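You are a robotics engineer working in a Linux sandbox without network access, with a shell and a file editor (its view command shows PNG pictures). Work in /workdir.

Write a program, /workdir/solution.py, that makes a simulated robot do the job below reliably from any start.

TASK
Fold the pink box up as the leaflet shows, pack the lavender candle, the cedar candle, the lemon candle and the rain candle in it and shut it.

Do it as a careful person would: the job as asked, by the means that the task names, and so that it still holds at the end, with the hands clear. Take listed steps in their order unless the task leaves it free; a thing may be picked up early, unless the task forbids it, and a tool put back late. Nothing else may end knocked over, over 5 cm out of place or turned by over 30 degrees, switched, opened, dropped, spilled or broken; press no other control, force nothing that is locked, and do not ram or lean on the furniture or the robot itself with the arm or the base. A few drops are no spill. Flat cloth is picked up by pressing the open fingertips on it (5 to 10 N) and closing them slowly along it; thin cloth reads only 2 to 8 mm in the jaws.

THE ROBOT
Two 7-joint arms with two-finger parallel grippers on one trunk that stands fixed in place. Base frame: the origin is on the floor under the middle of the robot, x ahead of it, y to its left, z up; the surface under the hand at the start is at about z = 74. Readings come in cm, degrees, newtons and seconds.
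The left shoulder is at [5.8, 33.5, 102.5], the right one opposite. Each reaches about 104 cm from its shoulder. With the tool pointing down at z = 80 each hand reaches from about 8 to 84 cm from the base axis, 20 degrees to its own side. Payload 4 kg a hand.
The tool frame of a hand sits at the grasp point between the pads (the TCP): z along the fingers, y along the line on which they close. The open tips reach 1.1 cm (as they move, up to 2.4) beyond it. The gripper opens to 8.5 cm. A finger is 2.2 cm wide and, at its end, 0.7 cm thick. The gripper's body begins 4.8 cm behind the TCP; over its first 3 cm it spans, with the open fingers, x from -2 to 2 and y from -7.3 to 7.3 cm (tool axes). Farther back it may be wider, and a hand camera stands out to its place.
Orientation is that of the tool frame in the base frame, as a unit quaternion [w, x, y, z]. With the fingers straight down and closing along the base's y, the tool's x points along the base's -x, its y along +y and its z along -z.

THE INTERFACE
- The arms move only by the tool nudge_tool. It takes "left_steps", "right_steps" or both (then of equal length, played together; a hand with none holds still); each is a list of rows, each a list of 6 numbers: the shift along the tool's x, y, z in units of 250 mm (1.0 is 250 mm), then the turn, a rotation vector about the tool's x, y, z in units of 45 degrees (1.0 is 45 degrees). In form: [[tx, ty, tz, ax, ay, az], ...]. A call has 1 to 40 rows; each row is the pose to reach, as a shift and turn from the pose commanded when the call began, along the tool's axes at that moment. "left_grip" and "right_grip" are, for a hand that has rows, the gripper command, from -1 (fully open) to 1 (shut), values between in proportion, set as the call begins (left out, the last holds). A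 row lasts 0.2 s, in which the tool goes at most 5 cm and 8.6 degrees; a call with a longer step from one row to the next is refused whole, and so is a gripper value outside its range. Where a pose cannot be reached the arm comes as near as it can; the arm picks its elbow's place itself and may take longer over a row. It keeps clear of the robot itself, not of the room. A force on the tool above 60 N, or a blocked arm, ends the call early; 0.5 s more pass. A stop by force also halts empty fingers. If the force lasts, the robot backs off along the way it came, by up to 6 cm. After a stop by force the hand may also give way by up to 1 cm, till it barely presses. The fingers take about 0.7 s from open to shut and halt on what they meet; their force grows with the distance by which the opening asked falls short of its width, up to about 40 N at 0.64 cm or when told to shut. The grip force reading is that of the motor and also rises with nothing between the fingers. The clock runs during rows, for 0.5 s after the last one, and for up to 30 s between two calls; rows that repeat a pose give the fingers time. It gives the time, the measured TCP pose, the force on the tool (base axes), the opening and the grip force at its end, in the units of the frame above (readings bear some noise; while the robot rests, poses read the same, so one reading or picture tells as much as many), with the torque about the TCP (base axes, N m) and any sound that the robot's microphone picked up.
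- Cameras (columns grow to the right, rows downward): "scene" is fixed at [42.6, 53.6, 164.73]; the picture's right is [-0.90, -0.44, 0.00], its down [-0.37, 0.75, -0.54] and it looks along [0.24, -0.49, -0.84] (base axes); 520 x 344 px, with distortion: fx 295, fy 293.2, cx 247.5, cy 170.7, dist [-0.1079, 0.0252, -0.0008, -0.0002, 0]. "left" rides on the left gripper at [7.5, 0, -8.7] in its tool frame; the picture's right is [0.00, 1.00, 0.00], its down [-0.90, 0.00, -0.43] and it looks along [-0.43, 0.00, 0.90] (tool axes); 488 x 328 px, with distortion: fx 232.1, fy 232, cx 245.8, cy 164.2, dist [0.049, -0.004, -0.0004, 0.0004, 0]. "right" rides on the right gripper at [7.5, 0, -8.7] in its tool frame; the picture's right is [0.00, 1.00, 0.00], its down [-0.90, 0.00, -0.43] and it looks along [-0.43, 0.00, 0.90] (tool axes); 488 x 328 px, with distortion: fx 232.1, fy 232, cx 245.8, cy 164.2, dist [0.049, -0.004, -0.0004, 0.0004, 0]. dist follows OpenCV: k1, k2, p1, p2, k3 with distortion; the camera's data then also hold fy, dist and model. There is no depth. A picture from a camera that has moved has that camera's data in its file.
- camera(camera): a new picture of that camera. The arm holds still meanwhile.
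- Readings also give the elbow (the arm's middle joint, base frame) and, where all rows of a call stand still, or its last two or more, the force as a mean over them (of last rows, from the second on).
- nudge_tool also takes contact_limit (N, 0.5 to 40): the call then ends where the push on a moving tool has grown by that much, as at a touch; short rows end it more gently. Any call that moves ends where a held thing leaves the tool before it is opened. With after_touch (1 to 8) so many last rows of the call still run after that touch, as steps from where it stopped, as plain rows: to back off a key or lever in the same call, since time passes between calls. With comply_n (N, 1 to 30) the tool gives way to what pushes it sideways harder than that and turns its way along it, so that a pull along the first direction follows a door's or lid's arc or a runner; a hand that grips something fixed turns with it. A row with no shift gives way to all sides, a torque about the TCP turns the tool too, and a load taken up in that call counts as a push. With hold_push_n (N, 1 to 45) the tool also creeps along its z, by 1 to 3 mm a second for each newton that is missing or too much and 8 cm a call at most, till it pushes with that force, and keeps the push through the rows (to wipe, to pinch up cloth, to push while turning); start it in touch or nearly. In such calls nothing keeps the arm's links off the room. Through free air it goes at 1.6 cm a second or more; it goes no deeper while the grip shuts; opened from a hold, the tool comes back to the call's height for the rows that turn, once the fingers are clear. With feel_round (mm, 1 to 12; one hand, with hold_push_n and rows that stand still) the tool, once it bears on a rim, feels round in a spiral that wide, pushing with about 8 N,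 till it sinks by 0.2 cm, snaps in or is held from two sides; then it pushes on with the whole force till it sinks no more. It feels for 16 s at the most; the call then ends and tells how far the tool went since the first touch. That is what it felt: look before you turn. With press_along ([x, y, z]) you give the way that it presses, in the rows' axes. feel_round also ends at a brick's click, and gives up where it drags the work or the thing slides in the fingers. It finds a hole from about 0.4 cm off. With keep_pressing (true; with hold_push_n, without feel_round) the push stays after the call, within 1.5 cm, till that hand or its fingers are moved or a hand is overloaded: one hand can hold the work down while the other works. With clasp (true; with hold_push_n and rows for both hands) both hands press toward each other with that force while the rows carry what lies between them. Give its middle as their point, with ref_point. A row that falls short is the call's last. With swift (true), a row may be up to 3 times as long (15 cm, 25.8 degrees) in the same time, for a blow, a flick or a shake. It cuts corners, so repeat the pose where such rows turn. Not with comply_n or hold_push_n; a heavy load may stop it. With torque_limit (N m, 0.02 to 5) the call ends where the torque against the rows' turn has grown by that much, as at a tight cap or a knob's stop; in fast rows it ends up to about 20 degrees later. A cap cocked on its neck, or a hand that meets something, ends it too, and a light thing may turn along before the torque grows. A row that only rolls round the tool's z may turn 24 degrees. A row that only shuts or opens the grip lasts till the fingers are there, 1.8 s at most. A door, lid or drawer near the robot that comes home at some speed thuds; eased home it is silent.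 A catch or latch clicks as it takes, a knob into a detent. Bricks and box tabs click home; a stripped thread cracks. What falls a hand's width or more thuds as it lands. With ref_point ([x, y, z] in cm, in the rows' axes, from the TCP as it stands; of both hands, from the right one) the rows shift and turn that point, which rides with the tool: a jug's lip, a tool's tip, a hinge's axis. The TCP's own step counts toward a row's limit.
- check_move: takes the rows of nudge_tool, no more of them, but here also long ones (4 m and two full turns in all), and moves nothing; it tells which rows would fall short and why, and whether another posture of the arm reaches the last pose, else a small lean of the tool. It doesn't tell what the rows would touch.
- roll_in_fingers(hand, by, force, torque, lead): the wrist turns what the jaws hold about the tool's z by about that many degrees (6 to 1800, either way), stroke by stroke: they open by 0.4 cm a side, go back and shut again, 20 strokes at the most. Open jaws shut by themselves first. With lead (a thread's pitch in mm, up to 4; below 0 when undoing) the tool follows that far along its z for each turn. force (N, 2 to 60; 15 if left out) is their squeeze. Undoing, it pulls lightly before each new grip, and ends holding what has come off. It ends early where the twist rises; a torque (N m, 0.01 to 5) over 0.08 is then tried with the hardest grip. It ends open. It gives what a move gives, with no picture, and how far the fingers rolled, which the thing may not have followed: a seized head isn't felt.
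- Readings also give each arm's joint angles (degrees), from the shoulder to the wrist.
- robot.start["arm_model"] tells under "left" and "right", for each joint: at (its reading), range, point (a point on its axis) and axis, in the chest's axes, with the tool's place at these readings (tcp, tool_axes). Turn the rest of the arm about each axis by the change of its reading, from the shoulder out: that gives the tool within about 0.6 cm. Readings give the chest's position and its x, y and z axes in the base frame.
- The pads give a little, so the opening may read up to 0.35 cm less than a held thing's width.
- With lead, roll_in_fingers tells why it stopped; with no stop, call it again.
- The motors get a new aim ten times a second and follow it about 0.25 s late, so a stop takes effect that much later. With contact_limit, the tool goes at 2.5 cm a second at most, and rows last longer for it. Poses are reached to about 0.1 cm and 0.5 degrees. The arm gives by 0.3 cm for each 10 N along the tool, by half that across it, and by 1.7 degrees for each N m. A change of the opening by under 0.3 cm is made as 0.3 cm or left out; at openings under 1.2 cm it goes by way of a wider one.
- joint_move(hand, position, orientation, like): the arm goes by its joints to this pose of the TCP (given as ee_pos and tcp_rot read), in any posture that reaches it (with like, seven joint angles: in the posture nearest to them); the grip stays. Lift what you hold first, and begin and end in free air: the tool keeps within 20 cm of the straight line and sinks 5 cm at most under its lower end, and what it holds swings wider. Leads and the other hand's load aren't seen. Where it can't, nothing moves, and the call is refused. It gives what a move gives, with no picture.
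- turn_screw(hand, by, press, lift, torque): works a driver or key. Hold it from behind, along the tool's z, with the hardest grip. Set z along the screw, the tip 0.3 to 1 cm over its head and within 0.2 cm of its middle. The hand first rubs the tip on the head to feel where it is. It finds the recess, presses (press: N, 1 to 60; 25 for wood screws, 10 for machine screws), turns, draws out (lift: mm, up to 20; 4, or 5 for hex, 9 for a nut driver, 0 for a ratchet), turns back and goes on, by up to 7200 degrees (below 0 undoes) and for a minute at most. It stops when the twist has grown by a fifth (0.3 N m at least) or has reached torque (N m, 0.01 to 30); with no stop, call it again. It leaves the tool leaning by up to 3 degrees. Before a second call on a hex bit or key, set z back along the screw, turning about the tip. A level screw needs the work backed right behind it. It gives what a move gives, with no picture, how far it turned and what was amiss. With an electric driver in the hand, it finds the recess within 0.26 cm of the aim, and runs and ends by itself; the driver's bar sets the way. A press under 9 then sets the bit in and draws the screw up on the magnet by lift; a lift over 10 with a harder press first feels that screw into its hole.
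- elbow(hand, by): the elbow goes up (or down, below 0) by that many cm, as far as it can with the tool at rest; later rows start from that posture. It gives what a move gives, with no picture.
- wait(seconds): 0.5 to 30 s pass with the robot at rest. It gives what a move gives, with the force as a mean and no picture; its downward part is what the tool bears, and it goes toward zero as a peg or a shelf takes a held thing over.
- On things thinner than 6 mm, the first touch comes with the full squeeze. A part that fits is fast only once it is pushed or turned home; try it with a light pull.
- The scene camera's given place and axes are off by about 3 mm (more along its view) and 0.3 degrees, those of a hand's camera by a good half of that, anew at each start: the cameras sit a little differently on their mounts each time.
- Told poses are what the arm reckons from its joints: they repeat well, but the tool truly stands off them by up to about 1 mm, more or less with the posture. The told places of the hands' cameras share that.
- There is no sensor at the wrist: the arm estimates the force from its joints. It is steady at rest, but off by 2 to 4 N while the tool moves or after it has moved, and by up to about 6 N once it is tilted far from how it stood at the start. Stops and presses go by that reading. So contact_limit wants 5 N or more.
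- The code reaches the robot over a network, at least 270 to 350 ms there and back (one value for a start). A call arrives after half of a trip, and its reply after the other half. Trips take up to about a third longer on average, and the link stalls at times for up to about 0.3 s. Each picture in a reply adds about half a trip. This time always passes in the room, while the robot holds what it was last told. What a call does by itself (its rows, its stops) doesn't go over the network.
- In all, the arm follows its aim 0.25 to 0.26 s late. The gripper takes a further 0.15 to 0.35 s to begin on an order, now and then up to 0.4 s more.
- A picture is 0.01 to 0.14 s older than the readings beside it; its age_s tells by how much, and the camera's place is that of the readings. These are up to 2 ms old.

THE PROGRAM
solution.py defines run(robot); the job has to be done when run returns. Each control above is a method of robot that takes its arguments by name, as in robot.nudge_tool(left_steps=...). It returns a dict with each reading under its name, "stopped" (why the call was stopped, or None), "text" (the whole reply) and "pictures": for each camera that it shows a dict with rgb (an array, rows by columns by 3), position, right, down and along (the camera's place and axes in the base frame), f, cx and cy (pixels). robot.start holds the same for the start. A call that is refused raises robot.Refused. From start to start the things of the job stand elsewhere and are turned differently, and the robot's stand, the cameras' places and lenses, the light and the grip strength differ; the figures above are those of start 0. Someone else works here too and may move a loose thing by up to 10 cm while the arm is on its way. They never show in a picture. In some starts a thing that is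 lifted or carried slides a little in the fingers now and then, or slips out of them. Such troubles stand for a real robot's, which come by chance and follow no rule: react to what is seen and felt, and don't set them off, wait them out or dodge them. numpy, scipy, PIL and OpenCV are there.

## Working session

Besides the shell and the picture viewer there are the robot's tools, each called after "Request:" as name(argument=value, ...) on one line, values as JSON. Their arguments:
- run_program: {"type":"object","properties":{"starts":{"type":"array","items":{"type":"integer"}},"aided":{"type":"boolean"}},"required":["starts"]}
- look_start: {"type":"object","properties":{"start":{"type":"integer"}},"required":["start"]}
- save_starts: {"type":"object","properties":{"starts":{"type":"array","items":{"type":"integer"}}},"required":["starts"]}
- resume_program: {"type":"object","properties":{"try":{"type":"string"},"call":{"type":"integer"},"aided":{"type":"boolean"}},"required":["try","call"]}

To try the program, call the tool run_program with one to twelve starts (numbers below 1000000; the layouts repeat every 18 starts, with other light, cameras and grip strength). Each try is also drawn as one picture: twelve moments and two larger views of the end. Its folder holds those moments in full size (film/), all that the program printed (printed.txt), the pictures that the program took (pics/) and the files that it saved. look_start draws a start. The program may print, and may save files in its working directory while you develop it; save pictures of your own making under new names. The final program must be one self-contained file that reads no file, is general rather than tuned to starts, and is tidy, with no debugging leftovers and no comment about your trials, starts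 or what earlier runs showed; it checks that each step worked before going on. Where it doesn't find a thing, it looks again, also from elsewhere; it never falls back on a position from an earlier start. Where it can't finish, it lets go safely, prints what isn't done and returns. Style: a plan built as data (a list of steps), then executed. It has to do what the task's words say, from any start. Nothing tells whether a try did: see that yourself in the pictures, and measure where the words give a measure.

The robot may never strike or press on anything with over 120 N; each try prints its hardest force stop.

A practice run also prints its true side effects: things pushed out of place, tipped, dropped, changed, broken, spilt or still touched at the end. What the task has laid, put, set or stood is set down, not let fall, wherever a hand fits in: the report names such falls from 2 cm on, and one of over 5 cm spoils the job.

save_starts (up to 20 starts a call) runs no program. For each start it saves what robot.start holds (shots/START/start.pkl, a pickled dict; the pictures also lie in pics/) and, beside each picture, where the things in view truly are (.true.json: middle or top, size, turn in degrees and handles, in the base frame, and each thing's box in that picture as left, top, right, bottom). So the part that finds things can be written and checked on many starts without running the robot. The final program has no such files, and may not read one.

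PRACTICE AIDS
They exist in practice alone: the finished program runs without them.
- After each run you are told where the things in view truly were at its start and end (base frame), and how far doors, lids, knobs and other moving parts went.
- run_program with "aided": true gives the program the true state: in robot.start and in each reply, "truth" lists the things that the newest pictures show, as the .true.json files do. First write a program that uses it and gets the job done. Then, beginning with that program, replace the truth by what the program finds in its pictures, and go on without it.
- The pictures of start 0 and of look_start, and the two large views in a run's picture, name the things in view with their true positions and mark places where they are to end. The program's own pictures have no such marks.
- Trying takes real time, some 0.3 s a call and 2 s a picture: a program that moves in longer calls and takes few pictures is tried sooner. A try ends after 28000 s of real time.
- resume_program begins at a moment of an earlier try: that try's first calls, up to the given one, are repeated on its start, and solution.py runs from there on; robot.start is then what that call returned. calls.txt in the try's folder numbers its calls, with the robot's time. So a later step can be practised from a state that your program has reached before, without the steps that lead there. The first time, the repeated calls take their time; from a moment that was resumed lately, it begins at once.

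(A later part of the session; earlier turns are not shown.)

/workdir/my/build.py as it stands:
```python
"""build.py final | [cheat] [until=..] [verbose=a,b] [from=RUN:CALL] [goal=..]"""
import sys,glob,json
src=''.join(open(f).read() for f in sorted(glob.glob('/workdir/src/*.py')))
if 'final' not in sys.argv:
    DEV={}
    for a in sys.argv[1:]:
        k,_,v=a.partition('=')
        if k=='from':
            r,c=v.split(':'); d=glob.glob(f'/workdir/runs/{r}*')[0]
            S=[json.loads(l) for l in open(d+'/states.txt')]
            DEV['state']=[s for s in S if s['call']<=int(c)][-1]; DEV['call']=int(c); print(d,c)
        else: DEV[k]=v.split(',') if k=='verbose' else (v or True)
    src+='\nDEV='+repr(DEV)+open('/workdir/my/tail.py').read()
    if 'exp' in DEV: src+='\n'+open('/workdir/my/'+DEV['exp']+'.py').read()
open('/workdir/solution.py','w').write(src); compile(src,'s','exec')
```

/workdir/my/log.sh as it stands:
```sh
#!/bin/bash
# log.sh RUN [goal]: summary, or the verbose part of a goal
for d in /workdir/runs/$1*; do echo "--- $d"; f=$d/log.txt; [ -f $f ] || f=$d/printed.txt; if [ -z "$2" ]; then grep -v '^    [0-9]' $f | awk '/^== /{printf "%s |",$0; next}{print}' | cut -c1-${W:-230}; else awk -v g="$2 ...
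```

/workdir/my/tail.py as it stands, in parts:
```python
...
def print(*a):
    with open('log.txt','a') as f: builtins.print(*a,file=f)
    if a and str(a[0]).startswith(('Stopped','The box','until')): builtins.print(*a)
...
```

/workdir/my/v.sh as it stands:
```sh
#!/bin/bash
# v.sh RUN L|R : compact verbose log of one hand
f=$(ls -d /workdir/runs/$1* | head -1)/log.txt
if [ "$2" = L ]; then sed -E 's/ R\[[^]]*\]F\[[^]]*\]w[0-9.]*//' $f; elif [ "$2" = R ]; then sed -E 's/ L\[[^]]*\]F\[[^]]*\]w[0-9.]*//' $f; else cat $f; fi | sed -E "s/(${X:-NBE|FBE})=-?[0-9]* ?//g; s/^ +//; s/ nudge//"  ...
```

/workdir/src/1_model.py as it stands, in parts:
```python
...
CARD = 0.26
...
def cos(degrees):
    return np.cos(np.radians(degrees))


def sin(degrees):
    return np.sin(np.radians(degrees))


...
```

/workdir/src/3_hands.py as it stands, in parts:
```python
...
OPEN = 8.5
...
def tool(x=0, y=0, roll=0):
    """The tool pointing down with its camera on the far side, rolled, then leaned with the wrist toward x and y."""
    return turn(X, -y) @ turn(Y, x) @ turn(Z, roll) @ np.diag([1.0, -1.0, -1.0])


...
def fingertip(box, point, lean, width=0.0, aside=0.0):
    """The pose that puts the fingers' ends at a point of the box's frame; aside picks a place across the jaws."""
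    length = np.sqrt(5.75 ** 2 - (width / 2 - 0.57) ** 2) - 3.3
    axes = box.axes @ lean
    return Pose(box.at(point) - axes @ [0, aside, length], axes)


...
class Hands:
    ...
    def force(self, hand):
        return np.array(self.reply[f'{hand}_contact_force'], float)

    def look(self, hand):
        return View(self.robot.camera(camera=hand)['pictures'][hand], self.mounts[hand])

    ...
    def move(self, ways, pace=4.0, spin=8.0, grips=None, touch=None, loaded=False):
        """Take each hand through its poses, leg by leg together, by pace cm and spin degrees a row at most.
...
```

Request:
run_program(starts=[0,4,5,7,8,10,12,13], aided=true)

```text
start 0: the program ran to its end; ended at 757 s after 342 calls; force stops 1, the hardest at 63 N; side effects: sampler flap is still touched; picture: runs/044_start0/film.png
truly, at the start (base frame, cm): pink box middle [66.9, 6.4, 74.1], turned -179.0 degrees; lavender candle middle [66.6, 41.9, 75.7], turned 0.0 degrees; pink box inside top [66.9, 6.3, 74.3], turned -179.0 degrees; cedar candle middle [58.1, 38.6, 75.7], turned -152.0 degrees; lemon candle middle [62.7, -34.8, 75.7], turned -153.0 degrees; rain candle middle [74.3, -32.1, 75.7], turned 71.0 degrees; pink box right lid wing middle [57.5, -15.9, 74.1], turned to 0.0 degrees (shut 90.0, open 0.0); pink box right front ear middle [56.1, 17.6, 74.1], turned to -0.0 degrees (shut 90.0, open 0.0); pink box right back ear middle [56.3, -4.8, 74.1], turned to 0.0 degrees (shut 90.0, open 0.0); pink box lid middle [67.2, -15.5, 74.1], turned to 0.0 degrees (shut 90.0, open 0.0); pink box lid flap middle [67.3, -25.7, 74.1], turned to 0.0 degrees (shut 90.0, open 0.0); pink box inner wall middle [66.7, 23.4, 74.1], turned to -0.0 degrees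 (shut 90.0, open 0.0); pink box back wall middle [67.0, -4.8, 74.1], turned to -0.0 degrees (shut 90.0, open 0.0); pink box wall top middle [66.8, 20.6, 74.1], turned to -0.0 degrees (shut 90.0, open 0.0); pink box front wall middle [66.8, 17.7, 74.1], turned to -0.0 degrees (shut 90.0, open 0.0); pink box right side middle [56.2, 6.3, 74.1], turned to -0.0 degrees (shut 90.0, open 0.0)
truly, at the end (base frame, cm): pink box middle [50.2, -4.4, 77.5], turned 179.0 degrees; lavender candle middle [52.8, 1.1, 77.5], turned 29.0 degrees; pink box inside top [50.2, -4.5, 77.7], turned 179.0 degrees; cedar candle middle [46.6, 1.2, 77.0], turned 151.0 degrees; lemon candle middle [51.6, -3.4, 79.2], turned 158.0 degrees; rain candle middle [46.1, -3.4, 78.8], turned 113.0 degrees; pink box lid flap middle [47.9, -18.9, 103.2], turned to 7.4 degrees (shut 90.0, open 0.0); pink box lid middle [48.7, -16.3, 93.3], turned to 1.5 degrees (shut 90.0, open 0.0); pink box right lid wing middle [40.9, -14.4, 93.5], turned to 88.0 degrees (shut 90.0, open 0.0); pink box left lid wing middle [56.3, -14.6, 94.8], turned to 90.5 degrees (shut 90.0, open 0.0); pink box back wall middle [49.6, -13.3, 83.1], turned to 50.5 degrees (shut 90.0, open 0.0); pink box right back ear middle [44.3, -11.2, 82.5], turned to 88.3 degrees (shut 90.0, open 0.0); pink box left back ear middle [55.0, -11.4, 83.4], turned to 87.4 degrees (shut 90.0, open 0.0); pink box wall top middle [50.2, 5.2, 79.2], turned to 87.1 degrees (shut 90.0, open 0.0); pink box left side middle [58.2, -3.6, 80.5], turned to 89.1 degrees (shut 90.0, open 0.0); pink box left front ear middle [55.6, 4.2, 77.3], turned to 89.6 degrees (shut 90.0, open 0.0)
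truly, parts that move: pink box right lid wing turns from 90 (shut) to 0 (open) degrees: 0 at the start, 0 to 167.8 on the way, 88 at the end; pink box right front ear turns from 90 (shut) to 0 (open) degrees: -0 at the start, -72.2 to 166.3 on the way, 89.6 at the end; pink box right back ear turns from 90 (shut) to 0 (open) degrees: 0 at the start, -72.2 to 166.9 on the way, 88.3 at the end; pink box lid turns from 90 (shut) to 0 (open) degrees: 0 at the start, -1.9 to 3.6 on the way, 1.5 at the end; pink box lid flap turns from 90 (shut) to 0 (open) degrees: 0 at the start, 0 to 108.3 on the way, 7.4 at the end; pink box inner wall turns from 90 (shut) to 0 (open) degrees: -0 at the start, -0 to 109 on the way, 92.6 at the end; pink box back wall turns from 90 (shut) to 0 (open) degrees: -0 at the start, -0.3 to 88.9 on the way, 50.5 at the end; pink box wall top turns from 90 (shut) to 0 (open) degrees: -0 at the start, -0 to 105.8 on the way, 87.1 at the end
Stopped at: find the box. Not done: shut the lid

start 4: the program ran to its end; ended at 764 s after 351 calls; force stops 0; side effects: none; picture: runs/044_start4/film.png
truly, at the start (base frame, cm): pink box middle [66.2, 3.5, 74.2], turned -172.0 degrees; lavender candle middle [53.6, 21.9, 75.7], turned 134.0 degrees; pink box inside top [66.2, 3.4, 74.3], turned -172.0 degrees; cedar candle middle [54.4, 31.2, 75.7], turned 59.0 degrees; lemon candle middle [51.6, -37.6, 75.7], turned 8.0 degrees; rain candle middle [72.6, -42.1, 75.7], turned 3.0 degrees; pink box right lid wing middle [59.6, -19.8, 74.1], turned to 0.0 degrees (shut 90.0, open 0.0); pink box right back ear middle [57.1, -9.0, 74.2], turned to 0.0 degrees (shut 90.0, open 0.0); pink box lid middle [69.2, -18.2, 74.1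], turned to 0.0 degrees (shut 90.0, open 0.0); pink box right front ear middle [54.1, 13.2, 74.2], turned to 0.0 degrees (shut 90.0, open 0.0); pink box lid flap middle [70.5, -28.3, 74.2], turned to 0.0 degrees (shut 90.0, open 0.0); pink box back wall middle [67.7, -7.6, 74.2], turned to -0.0 degrees (shut 90.0, open 0.0); pink box right side middle [55.6, 2.1, 74.2], turned to 0.0 degrees (shut 90.0, open 0.0); pink box front wall middle [64.7, 14.7, 74.1], turned to -0.0 degrees (shut 90.0, open 0.0); pink box wall top middle [64.3, 17.5, 74.1], turned to 0.0 degrees (shut 90.0, open 0.0); pink box inner wall middle [63.9, 20.3, 74.1], turned to 0.0 degrees (shut 90.0, open 0.0)
truly, at the end (base frame, cm): pink box middle [59.1, 1.1, 74.1], turned -180.0 degrees; pink box wall top middle [59.1, 9.4, 79.3], turned to 84.9 degrees (shut 90.0, open 0.0); pink box lid flap middle [59.1, 8.6, 77.6], turned to 88.5 degrees (shut 90.0, open 0.0); pink box lid middle [59.1, 0.4, 79.5], turned to 91.0 degrees (shut 90.0, open 0.0); pink box inner wall middle [59.1, 9.1, 76.8], turned to 94.3 degrees (shut 90.0, open 0.0); pink box front wall middle [59.1, 9.8, 76.7], turned to 89.5 degrees (shut 90.0, open 0.0); pink box left lid wing middle [66.8, 0.8, 77.5], turned to 89.5 degrees (shut 90.0, open 0.0); pink box left side middle [67.3, 1.1, 76.7], turned to 89.1 degrees (shut 90.0, open 0.0); pink box back wall middle [59.1, -7.7, 76.7], turned to 87.5 degrees (shut 90.0, open 0.0); pink box right lid wing middle [51.4, 0.7, 77.5], turned to 88.7 degrees (shut 90.0, open 0.0); pink box right side middle [50.9, 1.1, 76.7], turned to 89.4 degrees (shut 90.0, open 0.0); leaflet middle [99.7, 5.0, 87.3], turned -80.0 degrees
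truly, parts that move: pink box right lid wing turns from 90 (shut) to 0 (open) degrees: 0 at the start, 0 to 168.9 on the way, 88.7 at the end; pink box right back ear turns from 90 (shut) to 0 (open) degrees: 0 at the start, -69.4 to 166.4 on the way, 89.4 at the end; pink box lid turns from 90 (shut) to 0 (open) degrees: 0 at the start, -2 to 91 on the way, 91 at the end; pink box right front ear turns from 90 (shut) to 0 (open) degrees: 0 at the start, -69.4 to 166.3 on the way, 89.6 at the end; pink box lid flap turns from 90 (shut) to 0 (open) degrees: 0 at the start, 0 to 110.4 on the way, 88.5 at the end; pink box back wall turns from 90 (shut) to 0 (open) degrees: -0 at the start, -0.6 to 90.5 on the way, 87.5 at the end; pink box right side turns from 90 (shut) to 0 (open) degrees: 0 at the start, 0 to 158.6 on the way, 89.4 at the end; pink box front wall turns from 90 (shut) to 0 (open) degrees: -0 at the start, -0.1 to 90.4 on the way, 89.5 at the end
The box is folded, packed and shut. 351 763.3

start 5: the program ran to its end; ended at 765 s after 343 calls; force stops 0; side effects: none; picture: runs/044_start5/film.png
truly, at the start (base frame, cm): pink box middle [67.7, 6.4, 74.1], turned 170.0 degrees; lavender candle middle [59.4, 33.2, 75.7], turned -179.0 degrees; pink box inside top [67.7, 6.2, 74.3], turned 170.0 degrees; cedar candle middle [72.8, 36.8, 75.7], turned 10.0 degrees; lemon candle middle [60.3, -31.0, 75.7], turned 118.0 degrees; rain candle middle [66.3, -42.3, 75.7], turned 75.0 degrees; pink box right front ear middle [59.2, 19.4, 74.1], turned to -0.0 degrees (shut 90.0, open 0.0); pink box right side middle [57.2, 8.3, 74.1], turned to -0.0 degrees (shut 90.0, open 0.0); pink box wall top middle [70.3, 20.3, 74.1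], turned to -0.0 degrees (shut 90.0, open 0.0); pink box inner wall middle [70.8, 23.1, 74.1], turned to -0.0 degrees (shut 90.0, open 0.0); pink box front wall middle [69.7, 17.5, 74.1], turned to -0.0 degrees (shut 90.0, open 0.0); pink box right lid wing middle [54.2, -13.8, 74.1], turned to 0.0 degrees (shut 90.0, open 0.0); pink box right back ear middle [55.2, -2.7, 74.1], turned to 0.0 degrees (shut 90.0, open 0.0); pink box lid flap middle [62.0, -25.2, 74.1], turned to 0.0 degrees (shut 90.0, open 0.0); pink box lid middle [63.8, -15.2, 74.1], turned to 0.0 degrees (shut 90.0, open 0.0); pink box left front ear middle [80.3, 15.6, 74.1], turned to -0.0 degrees (shut 90.0, open 0.0)
truly, at the end (base frame, cm): pink box middle [64.0, 0.8, 74.1], turned 179.0 degrees; pink box wall top middle [64.1, 9.1, 79.3], turned to 85.1 degrees (shut 90.0, open 0.0); pink box lid flap middle [64.1, 8.3, 77.5], turned to 88.3 degrees (shut 90.0, open 0.0); pink box lid middle [64.0, 0.1, 79.4], turned to 91.2 degrees (shut 90.0, open 0.0); pink box inner wall middle [64.1, 8.7, 76.8], turned to 94.1 degrees (shut 90.0, open 0.0); pink box front wall middle [64.1, 9.5, 76.7], turned to 89.4 degrees (shut 90.0, open 0.0); pink box right lid wing middle [56.3, 0.5, 77.4], turned to 88.0 degrees (shut 90.0, open 0.0); pink box left lid wing middle [71.7, 0.3, 77.4], turned to 90.2 degrees (shut 90.0, open 0.0); pink box right side middle [55.9, 0.9, 76.7], turned to 89.2 degrees (shut 90.0, open 0.0); pink box left side middle [72.2, 0.7, 76.7], turned to 89.1 degrees (shut 90.0, open 0.0); pink box back wall middle [63.9, -8.0, 76.7], turned to 87.7 degrees (shut 90.0, open 0.0); pink box left back ear middle [69.3, -7.6, 76.7], turned to 89.8 degrees (shut 90.0, open 0.0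); leaflet middle [102.6, 7.6, 87.3], turned -88.0 degrees
truly, parts that move: pink box right front ear turns from 90 (shut) to 0 (open) degrees: -0 at the start, -67.9 to 169.1 on the way, 89.6 at the end; pink box right side turns from 90 (shut) to 0 (open) degrees: -0 at the start, -0 to 158.4 on the way, 89.2 at the end; pink box wall top turns from 90 (shut) to 0 (open) degrees: -0 at the start, -0.1 to 109.2 on the way, 85.1 at the end; pink box inner wall turns from 90 (shut) to 0 (open) degrees: -0 at the start, -0.1 to 107.4 on the way, 94.1 at the end; pink box front wall turns from 90 (shut) to 0 (open) degrees: -0 at the start, -0 to 90.5 on the way, 89.4 at the end; pink box right lid wing turns from 90 (shut) to 0 (open) degrees: 0 at the start, 0 to 168.3 on the way, 88 at the end; pink box right back ear turns from 90 (shut) to 0 (open) degrees: 0 at the start, -67.8 to 166.3 on the way, 89.4 at the end; pink box lid flap turns from 90 (shut) to 0 (open) degrees: 0 at the start, 0 to 108.3 on the way, 88.3 at the end
The box is folded, packed and shut. 343 763.8

start 7: the program ran to its end; ended at 858 s after 383 calls; force stops 0; side effects: none; picture: runs/044_start7/film.png
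truly, at the start (base frame, cm): pink box middle [65.5, 11.1, 74.1], turned 177.0 degrees; lavender candle middle [55.8, 34.4, 75.7], turned 112.0 degrees; pink box inside top [65.5, 10.9, 74.3], turned 177.0 degrees; cedar candle middle [61.7, 48.0, 75.7], turned -95.0 degrees; lemon candle middle [77.0, -25.0, 75.7], turned -106.0 degrees; pink box right front ear middle [55.4, 22.9, 74.1], turned to -0.0 degrees (shut 90.0, open 0.0); pink box right side middle [54.8, 11.7, 74.1], turned to -0.0 degrees (shut 90.0, open 0.0); pink box front wall middle [66.1, 22.3, 74.1], turned to -0.0 degrees (shut 90.0, open 0.0); pink box wall top middle [66.3, 25.2, 74.1], turned to -0.0 degrees (shut 90.0, open 0.0); pink box inner wall middle [66.4, 28.0, 74.1], turned to -0.0 degrees (shut 90.0, open 0.0); pink box right back ear middle [54.2, 0.5, 74.1], turned to 0.0 degrees (shut 90.0, open 0.0); pink box left front ear middle [76.8, 21.7, 74.1], turned to -0.0 degrees (shut 90.0, open 0.0); pink box back wall middle [64.9, -0.1, 74.1], turned to -0.0 degrees (shut 90.0, open 0.0); pink box left side middle [76.2, 10.5, 74.1], turned to -0.0 degrees (shut 90.0, open 0.0); pink box right lid wing middle [54.6, -10.6, 74.1], turned to 0.0 degrees (shut 90.0, open 0.0); pink box left back ear middle [75.6, -0.7, 74.1], turned to 0.0 degrees (shut 90.0, open 0.0)
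truly, at the end (base frame, cm): pink box middle [58.8, 0.9, 74.1], turned 180.0 degrees; pink box wall top middle [58.8, 9.2, 79.3], turned to 89.5 degrees (shut 90.0, open 0.0); pink box lid flap middle [58.8, 8.4, 77.8], turned to 88.9 degrees (shut 90.0, open 0.0); pink box lid middle [58.8, 0.1, 79.6], turned to 90.4 degrees (shut 90.0, open 0.0); pink box front wall middle [58.8, 9.6, 76.7], turned to 89.4 degrees (shut 90.0, open 0.0); pink box left lid wing middle [66.5, 0.5, 77.6], turned to 90.4 degrees (shut 90.0, open 0.0); pink box left side middle [67.0, 0.9, 76.7], turned to 89.2 degrees (shut 90.0, open 0.0); pink box back wall middle [58.8, -7.9, 76.7], turned to 87.3 degrees (shut 90.0, open 0.0); pink box right lid wing middle [51.0, 0.6, 77.6], turned to 87.9 degrees (shut 90.0, open 0.0); pink box right side middle [50.6, 0.9, 76.7], turned to 89.5 degrees (shut 90.0, open 0.0); pink box left back ear middle [64.1, -7.5, 76.7], turned to 89.4 degrees (shut 90.0, open 0.0); leaflet middle [92.3, 4.7, 87.3], turned -89.0 degrees
truly, parts that move: pink box right front ear turns from 90 (shut) to 0 (open) degrees: -0 at the start, -65.9 to 167.9 on the way, 89.6 at the end; pink box right side turns from 90 (shut) to 0 (open) degrees: -0 at the start, -0 to 157.9 on the way, 89.5 at the end; pink box front wall turns from 90 (shut) to 0 (open) degrees: -0 at the start, -0 to 90.6 on the way, 89.4 at the end; pink box wall top turns from 90 (shut) to 0 (open) degrees: -0 at the start, -0.1 to 108.7 on the way, 89.5 at the end; pink box inner wall turns from 90 (shut) to 0 (open) degrees: -0 at the start, -0 to 109.5 on the way, 89.7 at the end; pink box right back ear turns from 90 (shut) to 0 (open) degrees: 0 at the start, -65.9 to 167.5 on the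 way, 89.4 at the end; pink box left front ear turns from 90 (shut) to 0 (open) degrees: -0 at the start, -38.6 to 166.1 on the way, 89.6 at the end; pink box back wall turns from 90 (shut) to 0 (open) degrees: -0 at the start, -0.3 to 90.5 on the way, 87.3 at the end
The box is folded, packed and shut. 383 856.5

start 8: the program ran to its end; ended at 793 s after 361 calls; force stops 0; side effects: none; picture: runs/044_start8/film.png
truly, at the start (base frame, cm): pink box middle [65.4, 14.7, 74.1], turned 168.0 degrees; lavender candle middle [70.8, 36.5, 75.7], turned 96.0 degrees; pink box inside top [65.3, 14.5, 74.3], turned 168.0 degrees; cedar candle middle [77.9, 44.9, 75.7], turned -177.0 degrees; lemon candle middle [71.7, -29.3, 75.7], turned -24.0 degrees; rain candle middle [60.4, -41.9, 75.7], turned -88.0 degrees; pink box lid flap middle [58.7, -16.8, 74.1], turned to 0.0 degrees (shut 90.0, open 0.0); pink box right lid wing middle [51.3, -5.1, 74.1], turned to 0.0 degrees (shut 90.0, open 0.0); pink box lid middle [60.8, -6.8, 74.1], turned to 0.0 degrees (shut 90.0, open 0.0); pink box right side middle [54.9, 16.9, 74.1], turned to -0.0 degrees (shut 90.0, open 0.0); pink box right front ear middle [57.2, 27.9, 74.1], turned to -0.0 degrees (shut 90.0, open 0.0); pink box left lid wing middle [70.2, -9.1, 74.1], turned to 0.0 degrees (shut 90.0, open 0.0); pink box right back ear middle [52.6, 6.0, 74.1], turned to 0.0 degrees (shut 90.0, open 0.0); pink box back wall middle [63.0, 3.7, 74.1], turned to -0.0 degrees (shut 90.0, open 0.0); pink box front wall middle [67.7, 25.7, 74.1], turned to -0.0 degrees (shut 90.0, open 0.0); pink box wall top middle [68.3, 28.5, 74.1], turned to -0.0 degrees (shut 90.0, open 0.0)
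truly, at the end (base frame, cm): pink box middle [64.1, 1.0, 74.1], turned -180.0 degrees; pink box wall top middle [64.1, 9.4, 79.3], turned to 83.3 degrees (shut 90.0, open 0.0); pink box lid middle [64.1, 0.3, 79.3], turned to 92.2 degrees (shut 90.0, open 0.0); pink box lid flap middle [64.1, 8.5, 77.2], turned to 87.5 degrees (shut 90.0, open 0.0); pink box inner wall middle [64.1, 9.0, 76.8], turned to 95.9 degrees (shut 90.0, open 0.0); pink box front wall middle [64.1, 9.7, 76.7], turned to 89.5 degrees (shut 90.0, open 0.0); pink box right lid wing middle [56.4, 0.6, 77.3], turned to 88.4 degrees (shut 90.0, open 0.0); pink box left lid wing middle [71.9, 0.6, 77.3], turned to 88.7 degrees (shut 90.0, open 0.0); pink box right side middle [55.9, 1.0, 76.7], turned to 89.3 degrees (shut 90.0, open 0.0); pink box left side middle [72.3, 1.0, 76.7], turned to 89.2 degrees (shut 90.0, open 0.0); pink box back wall middle [64.1, -7.8, 76.7], turned to 87.5 degrees (shut 90.0, open 0.0); pink box left back ear middle [69.5, -7.3, 76.7], turned to 89.5 degrees (shut 90.0, open 0.0); leaflet middle [99.1, 16.0, 87.3], turned -85.0 degrees
truly, parts that move: pink box lid flap turns from 90 (shut) to 0 (open) degrees: 0 at the start, 0 to 107.6 on the way, 87.5 at the end; pink box right lid wing turns from 90 (shut) to 0 (open) degrees: 0 at the start, 0 to 169.1 on the way, 88.4 at the end; pink box lid turns from 90 (shut) to 0 (open) degrees: 0 at the start, -1.9 to 92.2 on the way, 92.2 at the end; pink box right side turns from 90 (shut) to 0 (open) degrees: -0 at the start, -0 to 158.5 on the way, 89.3 at the end; pink box right front ear turns from 90 (shut) to 0 (open) degrees: -0 at the start, -68.4 to 169.2 on the way, 89.6 at the end; pink box left lid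 wing turns from 90 (shut) to 0 (open) degrees: 0 at the start, 0 to 168.6 on the way, 88.7 at the end; pink box right back ear turns from 90 (shut) to 0 (open) degrees: 0 at the start, -68.4 to 169.2 on the way, 89.4 at the end; pink box back wall turns from 90 (shut) to 0 (open) degrees: -0 at the start, -0.3 to 90.5 on the way, 87.5 at the end
The box is folded, packed and shut. 361 791.5

start 10: the program ran to its end; ended at 822 s after 369 calls; force stops 0; side effects: none; picture: runs/044_start10/film.png
truly, at the start (base frame, cm): pink box middle [64.6, -3.1, 74.1], turned -177.0 degrees; lavender candle middle [86.5, 25.5, 75.7], turned 28.0 degrees; pink box inside top [64.6, -3.3, 74.3], turned -177.0 degrees; cedar candle middle [58.1, 25.6, 75.7], turned -113.0 degrees; lemon candle middle [64.0, -40.7, 75.7], turned -112.0 degrees; rain candle middle [82.6, -47.8, 75.7], turned 115.0 degrees; pink box right lid wing middle [56.1, -25.9, 74.1], turned to 0.0 degrees (shut 90.0, open 0.0); pink box right back ear middle [54.5, -14.9, 74.1], turned to 0.0 degrees (shut 90.0, open 0.0); pink box lid middle [65.8, -25.0, 74.1], turned to 0.0 degrees (shut 90.0, open 0.0); pink box right front ear middle [53.4, 7.5, 74.1], turned to -0.0 degrees (shut 90.0, open 0.0); pink box back wall middle [65.2, -14.3, 74.1], turned to -0.0 degrees (shut 90.0, open 0.0); pink box lid flap middle [66.3, -35.3, 74.1], turned to 0.0 degrees (shut 90.0, open 0.0); pink box right side middle [53.9, -3.7, 74.1], turned to -0.0 degrees (shut 90.0, open 0.0); pink box inner wall middle [63.7, 13.8, 74.1], turned to -0.0 degrees (shut 90.0, open 0.0); pink box wall top middle [63.9, 11.0, 74.1], turned to -0.0 degrees (shut 90.0, open 0.0); pink box front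 wall middle [64.0, 8.1, 74.1], turned to -0.0 degrees (shut 90.0, open 0.0)
truly, at the end (base frame, cm): pink box wall top middle [64.1, 7.6, 79.3], turned to 81.7 degrees (shut 90.0, open 0.0); pink box lid middle [64.1, -1.3, 79.3], turned to 89.9 degrees (shut 90.0, open 0.0); pink box lid flap middle [64.1, 6.9, 77.3], turned to 90.2 degrees (shut 90.0, open 0.0); pink box inner wall middle [64.1, 7.2, 76.8], turned to 97.4 degrees (shut 90.0, open 0.0); pink box front wall middle [64.1, 7.9, 76.7], turned to 89.5 degrees (shut 90.0, open 0.0); pink box right lid wing middle [56.5, -0.9, 77.3], turned to 93.5 degrees (shut 90.0, open 0.0); pink box left lid wing middle [71.8, -1.0, 77.3], turned to 89.4 degrees (shut 90.0, open 0.0); pink box right side middle [55.9, -0.7, 76.7], turned to 89.2 degrees (shut 90.0, open 0.0); pink box left side middle [72.2, -0.8, 76.7], turned to 90.3 degrees (shut 90.0, open 0.0); pink box back wall middle [64.0, -9.4, 76.7], turned to 89.7 degrees (shut 90.0, open 0.0); leaflet middle [103.5, -9.4, 87.3], turned -107.0 degrees
truly, parts that move: pink box right lid wing turns from 90 (shut) to 0 (open) degrees: 0 at the start, 0 to 171.2 on the way, 93.5 at the end; pink box right back ear turns from 90 (shut) to 0 (open) degrees: 0 at the start, -69 to 168 on the way, 89.6 at the end; pink box lid turns from 90 (shut) to 0 (open) degrees: 0 at the start, -1.9 to 89.9 on the way, 89.9 at the end; pink box right front ear turns from 90 (shut) to 0 (open) degrees: -0 at the start, -69.1 to 167.7 on the way, 89.6 at the end; pink box back wall turns from 90 (shut) to 0 (open) degrees: -0 at the start, -0.3 to 90.5 on the way, 89.7 at the end; pink box lid flap turns from 90 (shut) to 0 (open) degrees: 0 at the start, 0 to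 107.8 on the way, 90.2 at the end; pink box right side turns from 90 (shut) to 0 (open) degrees: -0 at the start, -0 to 158.6 on the way, 89.2 at the end; pink box inner wall turns from 90 (shut) to 0 (open) degrees: -0 at the start, -0 to 107.4 on the way, 97.4 at the end
The box is folded, packed and shut. 369 820.5

start 12: the program ran to its end; ended at 801 s after 368 calls; force stops 0; side effects: none; picture: runs/044_start12/film.png
truly, at the start (base frame, cm): pink box middle [62.1, 6.8, 74.1], turned -174.0 degrees; lavender candle middle [56.4, 50.4, 75.7], turned 175.0 degrees; pink box inside top [62.1, 6.6, 74.3], turned -174.0 degrees; cedar candle middle [50.9, 40.4, 75.7], turned -89.0 degrees; lemon candle middle [53.9, -26.7, 75.7], turned 18.0 degrees; rain candle middle [87.0, -22.9, 75.7], turned 93.0 degrees; pink box right front ear middle [50.2, 16.8, 74.1], turned to -0.0 degrees (shut 90.0, open 0.0); pink box right lid wing middle [54.9, -16.4, 74.1], turned to 0.0 degrees (shut 90.0, open 0.0); pink box right back ear middle [52.7, -5.5, 74.1], turned to 0.0 degrees (shut 90.0, open 0.0); pink box inner wall middle [60.2, 23.7, 74.1], turned to -0.0 degrees (shut 90.0, open 0.0); pink box wall top middle [60.6, 20.8, 74.1], turned to -0.0 degrees (shut 90.0, open 0.0); pink box front wall middle [60.9, 18.0, 74.1], turned to -0.0 degrees (shut 90.0, open 0.0); pink box lid middle [64.5, -15.0, 74.1], turned to 0.0 degrees (shut 90.0, open 0.0); pink box right side middle [51.4, 5.6, 74.1], turned to 0.0 degrees (shut 90.0, open 0.0); pink box back wall middle [63.3, -4.4, 74.1], turned to -0.0 degrees (shut 90.0, open 0.0); pink box lid flap middle [65.6, -25.2, 74.1], turned to 0.0 degrees (shut 90.0, open 0.0)
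truly, at the end (base frame, cm): pink box middle [58.7, 1.4, 74.1], turned 180.0 degrees; pink box wall top middle [58.8, 9.7, 79.3], turned to 89.2 degrees (shut 90.0, open 0.0); pink box lid flap middle [58.8, 8.9, 77.4], turned to 87.8 degrees (shut 90.0, open 0.0); pink box lid middle [58.7, 0.7, 79.4], turned to 91.8 degrees (shut 90.0, open 0.0); pink box inner wall middle [58.8, 9.3, 76.7], turned to 90.0 degrees (shut 90.0, open 0.0); pink box front wall middle [58.8, 10.1, 76.7], turned to 89.4 degrees (shut 90.0, open 0.0); pink box left lid wing middle [66.5, 1.0, 77.4], turned to 89.6 degrees (shut 90.0, open 0.0); pink box left side middle [66.9, 1.4, 76.7], turned to 89.9 degrees (shut 90.0, open 0.0); pink box back wall middle [58.7, -7.4, 76.7], turned to 87.5 degrees (shut 90.0, open 0.0); pink box right lid wing middle [51.0, 1.0, 77.4], turned to 89.1 degrees (shut 90.0, open 0.0); pink box right side middle [50.6, 1.4, 76.7], turned to 89.3 degrees (shut 90.0, open 0.0); leaflet middle [93.0, 12.1, 87.3], turned -104.0 degrees
truly, parts that move: pink box right front ear turns from 90 (shut) to 0 (open) degrees: -0 at the start, -71.2 to 168.7 on the way, 89.6 at the end; pink box right lid wing turns from 90 (shut) to 0 (open) degrees: 0 at the start, 0 to 170 on the way, 89.1 at the end; pink box right back ear turns from 90 (shut) to 0 (open) degrees: 0 at the start, -71.1 to 166.9 on the way, 89.4 at the end; pink box inner wall turns from 90 (shut) to 0 (open) degrees: -0 at the start, -0 to 109.1 on the way, 90 at the end; pink box wall top turns from 90 (shut) to 0 (open) degrees: -0 at the start, -0 to 110.4 on the way, 89.2 at the end; pink box front wall turns from 90 (shut) to 0 (open) degrees: -0 at the start, -0 to 90.5 on the way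, 89.4 at the end; pink box lid turns from 90 (shut) to 0 (open) degrees: 0 at the start, -1.9 to 91.8 on the way, 91.8 at the end; pink box right side turns from 90 (shut) to 0 (open) degrees: 0 at the start, 0 to 159.2 on the way, 89.3 at the end
The box is folded, packed and shut. 368 799.9

start 13: the program ran to its end; ended at 859 s after 384 calls; force stops 0; side effects: none; picture: runs/044_start13/film.png
truly, at the start (base frame, cm): pink box middle [63.2, 4.5, 74.1], turned 173.0 degrees; lavender candle middle [83.9, 32.1, 75.7], turned 116.0 degrees; pink box inside top [63.2, 4.3, 74.3], turned 173.0 degrees; cedar candle middle [62.7, 41.1, 75.7], turned 111.0 degrees; lemon candle middle [57.7, -33.3, 75.7], turned 39.0 degrees; rain candle middle [80.8, -47.8, 75.7], turned -64.0 degrees; pink box right lid wing middle [50.8, -16.4, 74.1], turned to 0.0 degrees (shut 90.0, open 0.0); pink box lid middle [60.4, -17.3, 74.1], turned to 0.0 degrees (shut 90.0, open 0.0); pink box lid flap middle [59.2, -27.4, 74.1], turned to 0.0 degrees (shut 90.0, open 0.0); pink box right front ear middle [54.0, 17.0, 74.1], turned to -0.0 degrees (shut 90.0, open 0.0); pink box right back ear middle [51.2, -5.3, 74.1], turned to 0.0 degrees (shut 90.0, open 0.0); pink box right side middle [52.6, 5.8, 74.1], turned to -0.0 degrees (shut 90.0, open 0.0); pink box back wall middle [61.8, -6.7, 74.1], turned to -0.0 degrees (shut 90.0, open 0.0); pink box wall top middle [65.0, 18.5, 74.1], turned to -0.0 degrees (shut 90.0, open 0.0); pink box front wall middle [64.6, 15.6, 74.1], turned to -0.0 degrees (shut 90.0, open 0.0); pink box inner wall middle [65.3, 21.3, 74.1], turned to -0.0 degrees (shut 90.0, open 0.0)
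truly, at the end (base frame, cm): pink box middle [58.9, 0.4, 74.1], turned -180.0 degrees; pink box wall top middle [58.9, 8.8, 79.3], turned to 86.3 degrees (shut 90.0, open 0.0); pink box lid middle [58.9, -0.3, 79.3], turned to 92.3 degrees (shut 90.0, open 0.0); pink box lid flap middle [58.9, 7.9, 77.2], turned to 87.4 degrees (shut 90.0, open 0.0); pink box inner wall middle [58.9, 8.4, 76.8], turned to 92.9 degrees (shut 90.0, open 0.0); pink box front wall middle [58.9, 9.1, 76.7], turned to 89.4 degrees (shut 90.0, open 0.0); pink box left lid wing middle [66.6, 0.1, 77.3], turned to 90.4 degrees (shut 90.0, open 0.0); pink box left side middle [67.1, 0.4, 76.7], turned to 89.2 degrees (shut 90.0, open 0.0); pink box back wall middle [59.0, -8.4, 76.7], turned to 87.5 degrees (shut 90.0, open 0.0); pink box right lid wing middle [51.2, 0.0, 77.3], turned to 89.0 degrees (shut 90.0, open 0.0); pink box right side middle [50.8, 0.4, 76.7], turned to 89.3 degrees (shut 90.0, open 0.0); pink box left back ear middle [64.3, -7.9, 76.7], turned to 89.5 degrees (shut 90.0, open 0.0); leaflet middle [93.6, -0.3, 87.3], turned -87.0 degrees
truly, parts that move: pink box right lid wing turns from 90 (shut) to 0 (open) degrees: 0 at the start, 0 to 170 on the way, 89 at the end; pink box lid turns from 90 (shut) to 0 (open) degrees: 0 at the start, -1.9 to 92.3 on the way, 92.3 at the end; pink box lid flap turns from 90 (shut) to 0 (open) degrees: 0 at the start, 0 to 106.9 on the way, 87.4 at the end; pink box right front ear turns from 90 (shut) to 0 (open) degrees: -0 at the start, -70.3 to 167.7 on the way, 89.6 at the end; pink box right back ear turns from 90 (shut) to 0 (open) degrees: 0 at the start, -70.2 to 166.8 on the way, 89.4 at the end; pink box right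 side turns from 90 (shut) to 0 (open) degrees: -0 at the start, -0 to 158.9 on the way, 89.3 at the end; pink box back wall turns from 90 (shut) to 0 (open) degrees: -0 at the start, -0.2 to 90.5 on the way, 87.5 at the end; pink box wall top turns from 90 (shut) to 0 (open) degrees: -0 at the start, -0.1 to 108.4 on the way, 86.3 at the end
The box is folded, packed and shut. 384 857.8
```

```bash
cd /workdir && W=260 bash my/log.sh 044_start0 | tail -22 | sed -e 's/look x1 //; s/cpu[0-9.]* //' | cut -c1-250; tail -22 runs/044_start0/calls.txt | tr '\n' ';'
```

```text
== 130 crease the inner wall |  #150 t326 r0.93 E50 F10/19 (52.6 0.5 -0.7) in 4.2/3.6 err(0.06 0.05 -0.1) WT=51/53 IW=21/17 
== 150 lift the front wall |  #165 t357 r0.91 E53 F8/18 (52.8 0.5 -0.7) in 4.4/3.7 err(0.09 0.05 0.1) FW=32/33 IW=21/17 
== 165 roll the front wall over the ears |   >> 175 nudge_tool ['stopped in row 4 (left hand): the held thing left the tool']
  #185 t398 r0.93 E33 F6/19 (52.8 0.6 -0.7) in 4.4/3.8 err(0.12 0.06 0.0) FW=90/90 WT=75/78 IW=102/101 NS=90/89 NFE=85/90 FS=89/89 FFE=86/90 
== 185 press the tabs home |   >> 187 nudge_tool ['heard: click, click']
  #191 t409 r0.94 E14 F25/2 (52.8 0.6 -0.7) in 4.4/3.8 err(0.08 0.10 -0.0) WT=91/87 IW=91/93 NFE=86/90 
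== 191 kink the far wing |  #202 t445 r0.93 E32 F4/19 (53.5 0.8 -1.5) in 5.2/4.0 err(0.14 0.08 -0.1) WT=91/87 NFE=85/90 FG=22/22 
== 202 drag the blank to the edge |  #209 t456 r0.94 E32 F12/13 (52.2 0.8 -0.3) in 3.7/3.4 err(0.08 0.12 0.0) WT=92/87 NFE=86/90 
== 209 fold up the near wing |  #219 t483 r0.94 E33 F5/21 (52.9 0.8 -1.2) in 4.6/3.5 err(0.13 0.08 0.1) WT=92/87 NG=90/88 
== 219 fold up the far wing |  #229 t510 r0.93 E33 F15/4 (53.1 0.7 -2.3) in 5.1/3.2 err(0.10 0.08 -0.1) WT=92/87 NFE=85/90 FG=92/91 
== 229 drag the blank to the edge |  #236 t520 r0.94 E33 F11/13 (52.5 0.7 0.3) in 3.9/4.1 err(0.10 0.07 -0.0) WT=92/87 NFE=85/90 
== 236 crease the flap |  #246 t546 r0.94 E32 F15/3 (52.6 0.6 0.4) in 3.9/4.2 err(0.10 0.07 0.1) WT=92/87 FLAP=57/55 NFE=85/90 
== 246 raise the back wall |  #259 t586 r0.92 E32 F19/10 (53.0 0.8 4.3) in 3.5/6.7 err(0.10 0.09 -0.1) WT=92/87 BW=30/31 NFE=85/90  !R4:6
== 259 push the tray back onto the table |  #266 t599 r0.92 E31 F3/3 (59.0 0.7 -0.0) in 10.5/10.4 err(0.15 0.10 -0.0) WT=92/87 BW=26/28 
== 266 pack the lavender candle |  #280 t627 r0.92 E46 F3/3 (58.9 0.9 0.2) in 10.3/10.4 err(0.09 0.09 0.2) WT=92/87 
== 280 pack the cedar candle |  #294 t654 r0.91 E45 F3/2 (59.0 1.1 -0.4) in 10.5/10.1 err(0.07 0.09 0.1) WT=92/87 
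== 294 pack the lemon candle |  #307 t682 r0.91 E42 F3/3 (59.1 1.1 -0.5) in 10.6/10.2 err(0.11 0.07 -0.2) WT=92/87 
== 307 pack the rain candle |  #320 t710 r0.91 E42 F2/2 (59.0 1.2 -0.5) in 10.6/10.2 err(0.09 0.10 -0.1) WT=92/87 NFE=86/90 
== 320 shut the lid |   >> 326 nudge_tool ['stopped in row 10 (right hand): the force on the tool passed its limit at 63 N (the readings are from after the stop)']
shut the lid: stopped in row 10 (right hand): the force on the tool passed its limit at 63 N (the readings are from after the stop); the commanded pose is now the measured one
  #340 t749 look x4 r0.00 E49 F6/4 (59.0 1.2 -0.5) in 10.6/10.2 err(8.25 5.96 0.9) WT=92/87 BW=26/68 LID=0/4 FLAP=55/3 NFE=86/90 lav~9.8 ced~9.6 lem~10.2 rai~9.8
Stopped at: find the box. Not done: shut the lid
321 713.6 s nudge_tool;322 716.2 s elbow;323 717.4 s nudge_tool;324 719.4 s nudge_tool;325 721.0 s nudge_tool;326 723.7 s nudge_tool;327 726.3 s nudge_tool;328 728.6 s nudge_tool;329 731.2 s nudge_tool;330 731.5 s camera;331 732.0 s camera;332 737.0 s nudge_tool;333 737.3 s camera;334 737.8 s camera;335 743.1 s nudge_tool;336 743.4 s camera;337 743.9 s camera;338 748.9 s nudge_tool;339 749.2 s camera;340 749.7 s camera;341 754.2 s nudge_tool;342 756.6 s nudge_tool;
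```

View /workdir/runs/044_start0/film.png

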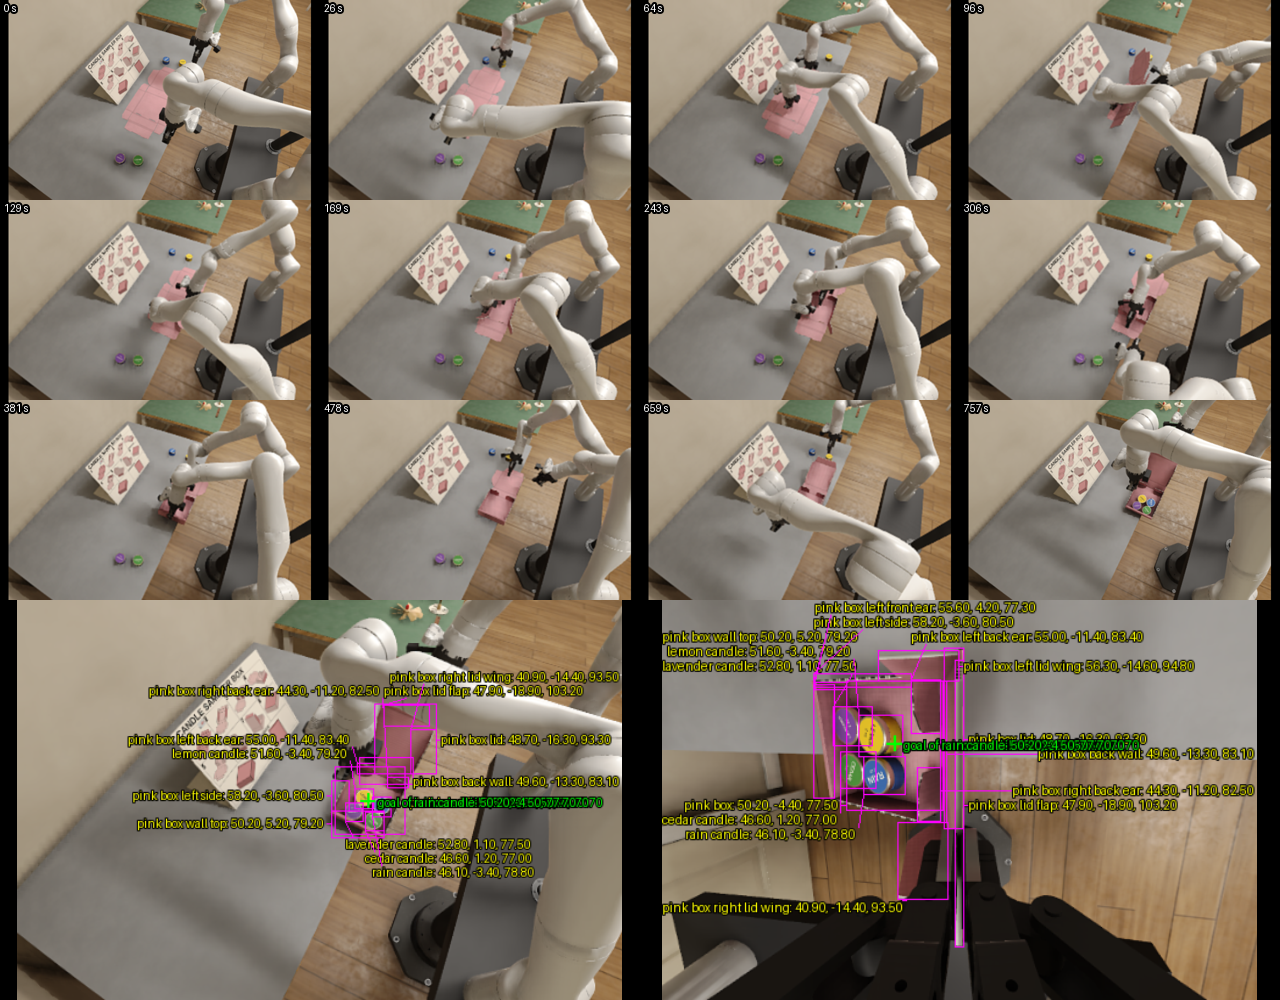

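```bash
cd /workdir && cat > my/x1.py <<'E'
def experiment(job):
    self=job
    hands, box = self.hands, self.box
    def corner(y, z):
        return fingertip(box, (0, y, z), tool(y=45), 0, 0.72)
    def straddle(wall, lean, back=0.0):
        along, face = Z * sin(wall) - Y * cos(wall), Y * sin(wall) + Z * cos(wall)
        point = np.array([0, -8.65 - back, CARD / 2]) + 3.95 * along - CARD / 2 * face
        return fingertip(box, point, tool(y=-lean), OPEN, OPEN / 2)
    hands.move({'left': [corner(13, 12)], 'right': [fingertip(box, (0, -38, 22), tool(y=-40), OPEN)]}, grips={'right': OPEN})
    hands.move({'left': [corner(11, 4.4)], 'right': [fingertip(box, (0, -36, 10), tool(y=-70), OPEN), straddle(45, 70, 22)]})
    hands.move({'left': [corner(8.6, 4.4)]}, pace=0.7)
    hands.move({'right': [straddle(45, 70)]}, pace=1.5)
    for w,l in ((58,70),(70,70),(80,66),(88,62),(89,58),(90,54),(90,50)):
        try: hands.move({'right': [straddle(w,l)]}, pace=0.7, spin=3)
        except Trouble as t: print(t); break
        if np.linalg.norm(hands.force('right'))>25: break
    hands.look('left'); hands.look('right'); hands.robot.camera(camera='scene')
E
python3 my/build.py from=044_start0:320 exp=x1 joints=right; grep -h 'wing |' <(W=300 bash my/log.sh 044) | grep -oE '(NG|FG)=[0-9/]*|^---' | tr '\n' ' '
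```

```text
/workdir/runs/044_start0 320
FG=22/22 NG=90/88 FG=92/91 FG=21/22 NG=88/87 NG=95/94 FG=91/90 FG=22/21 NG=91/89 FG=91/90 FG=21/21 NG=91/89 FG=92/91 FG=21/22 NG=90/89 FG=91/90 FG=21/22 NG=89/88 FG=92/90 FG=17/22 NG=89/87 FG=16/22 FG=92/91 FG=22/21 NG=90/89 FG=91/89 
```

Request:
resume_program(try="044_start0", call=320, aided=true)

```text
start 0: the program crashed; ended at 726 s after 8 calls; force stops 1, the hardest at 64 N; side effects: sampler lid is still touched; picture: runs/045_start0/film.png
truly, at the start (base frame, cm): pink box middle [66.9, 6.4, 74.1], turned -179.0 degrees; lavender candle middle [66.6, 41.9, 75.7], turned 0.0 degrees; pink box inside top [66.9, 6.3, 74.3], turned -179.0 degrees; cedar candle middle [58.1, 38.6, 75.7], turned -152.0 degrees; lemon candle middle [62.7, -34.8, 75.7], turned -153.0 degrees; rain candle middle [74.3, -32.1, 75.7], turned 71.0 degrees; pink box right lid wing middle [57.5, -15.9, 74.1], turned to 0.0 degrees (shut 90.0, open 0.0); pink box right front ear middle [56.1, 17.6, 74.1], turned to -0.0 degrees (shut 90.0, open 0.0); pink box right back ear middle [56.3, -4.8, 74.1], turned to 0.0 degrees (shut 90.0, open 0.0); pink box lid middle [67.2, -15.5, 74.1], turned to 0.0 degrees (shut 90.0, open 0.0); pink box lid flap middle [67.3, -25.7, 74.1], turned to 0.0 degrees (shut 90.0, open 0.0); pink box inner wall middle [66.7, 23.4, 74.1], turned to -0.0 degrees (shut 90.0, open 0.0); pink box back wall middle [67.0, -4.8, 74.1], turned to -0.0 degrees (shut 90.0, open 0.0); pink box wall top middle [66.8, 20.6, 74.1], turned to -0.0 degrees (shut 90.0, open 0.0); pink box front wall middle [66.8, 17.7, 74.1], turned to -0.0 degrees (shut 90.0, open 0.0); pink box right side middle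 [56.2, 6.3, 74.1], turned to -0.0 degrees (shut 90.0, open 0.0)
truly, at the end (base frame, cm): pink box middle [59.5, 3.0, 74.1], turned -179.0 degrees; lavender candle middle [62.8, 6.2, 76.0], turned 46.0 degrees; pink box inside top [59.5, 2.8, 74.3], turned -179.0 degrees; cedar candle middle [56.3, 6.2, 76.0], turned 163.0 degrees; lemon candle middle [62.9, -0.1, 76.0], turned 162.0 degrees; rain candle middle [56.5, -0.3, 76.0], turned 116.0 degrees; pink box wall top middle [59.4, 11.3, 79.3], turned to 86.6 degrees (shut 90.0, open 0.0); pink box front wall middle [59.4, 11.6, 76.7], turned to 89.4 degrees (shut 90.0, open 0.0); pink box inner wall middle [59.4, 10.9, 76.8], turned to 92.5 degrees (shut 90.0, open 0.0); pink box lid middle [59.7, -15.2, 83.4], turned to 0.7 degrees (shut 90.0, open 0.0); pink box lid flap middle [59.8, -20.7, 91.2], turned to 54.9 degrees (shut 90.0, open 0.0); pink box left lid wing middle [67.4, -14.0, 85.0], turned to 90.5 degrees (shut 90.0, open 0.0); pink box right lid wing middle [51.9, -14.1, 85.0], turned to 88.0 degrees (shut 90.0, open 0.0); pink box left side middle [67.7, 3.0, 76.7], turned to 89.1 degrees (shut 90.0, open 0.0); pink box right side middle [51.4, 2.9, 76.7], turned to 89.5 degrees (shut 90.0, open 0.0); pink box back wall middle [59.6, -7.6, 75.9], turned to 43.8 degrees (shut 90.0, open 0.0)
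truly, parts that move: pink box right lid wing turns from 90 (shut) to 0 (open) degrees: 0 at the start, 0 to 167.8 on the way, 88 at the end; pink box right front ear turns from 90 (shut) to 0 (open) degrees: -0 at the start, -72.2 to 166.3 on the way, 89.6 at the end; pink box right back ear turns from 90 (shut) to 0 (open) degrees: 0 at the start, -72.2 to 166.9 on the way, 88.7 at the end; pink box lid turns from 90 (shut) to 0 (open) degrees: 0 at the start, -1.9 to 0.7 on the way, 0.7 at the end; pink box lid flap turns from 90 (shut) to 0 (open) degrees: 0 at the start, 0 to 108.3 on the way, 54.9 at the end; pink box inner wall turns from 90 (shut) to 0 (open) degrees: -0 at the start, -0 to 109 on the way, 92.5 at the end; pink box back wall turns from 90 (shut) to 0 (open) degrees: -0 at the start, -0.3 to 88.9 on the way, 43.8 at the end; pink box wall top turns from 90 (shut) to 0 (open) degrees: -0 at the start, -0 to 105.8 on the way, 86.6 at the end
Traceback (most recent call last):
  File "solution.py", line 1346, in run
    if not experiment(job): return
           ~~~~~~~~~~^^^^^
  File "solution.py", line 1368, in experiment
    hands.move({'right': [straddle(45, 70)]}, pace=1.5)
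    ~~~~~~~~~~^^^^^^^^^^^^^^^^^^^^^^^^^^^^^^^^^^^^^^^^^
  File "solution.py", line 609, in move
    raise Trouble(stopped)
<run_path>.Trouble: stopped in row 10 (right hand): the force on the tool passed its limit at 64 N (the readings are from after the stop); the commanded pose is now the measured one
```

```bash
cd /workdir && X='FFE|NFE|IW|WT|FW' W=230 my/v.sh 045; ls runs/045_start0/pics | tail
```

```text
323 L[0.9 13.9 15.1]F[-1.9 2.9 -1.8]w0.0 R[-0.7 -34.8 22.9]F[-0.2 -1.0 1.2]w8.5 E49 J[-40, 43, -39, 78, -9, 70, 12] (59.0 1.1 -0.3) FS=89 LID=-2 FLAP=55 NG=88 NS=90 
324 elbow L[0.9 13.9 15.1]F[-1.8 2.7 -1.7]w0.0 R[-0.7 -34.8 22.9]F[-0.1 -1.0 1.2]w8.5 E36 J[-40, 43, -39, 78, -9, 70, 12] (59.0 1.1 -0.3) FS=89 LID=-2 FLAP=55 NG=88 NS=90 
325 L[0.2 15.4 13.2]F[-1.3 4.2 -2.6]w0.0 R[-0.2 -38.6 22.8]F[-1.4 -0.5 -0.6]w8.5 E40 J[-44, 49, -39, 70, -11, 78, 16] (59.0 1.1 -0.3) FS=89 LID=-2 FLAP=55 NG=88 NS=90 
326 L[0.1 13.3 5.6]F[-1.9 3.4 -0.9]w0.0 R[-0.0 -33.1 7.2]F[-0.9 -2.2 0.9]w8.5 E40 J[-48, 80, -43, 70, -20, 73, 35] (59.0 1.1 -0.3) FG=90 FS=89 LID=-2 FLAP=55 NG=88 
327 L[0.2 10.8 5.6]F[-1.3 5.3 -2.1]w0.0 R[-0.0 -33.1 7.2]F[-0.7 -2.2 0.9]w8.5 E39 J[-48, 80, -43, 70, -20, 73, 35] (59.0 1.1 -0.3) FG=90 FS=89 LID=-2 FLAP=55 NS=90 
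>> 328_tool ['stopped in row 10 (right hand): the force on the tool passed its limit at 64 N (the readings are from after the stop)']
328 L[0.3 11.4 5.6]F[-2.2 3.1 -1.6]w0.0 R[0.1 -25.4 9.4]F[0.1 -0.8 -1.0]w8.5 E40 J[-44, 81, -49, 78, -24, 61, 35] (59.5 3.0 0.5) FG=90 FS=89 FLAP=55 NG=88 
368_right.json
368_right.png
369_left.json
369_left.png
370_right.json
370_right.png
```

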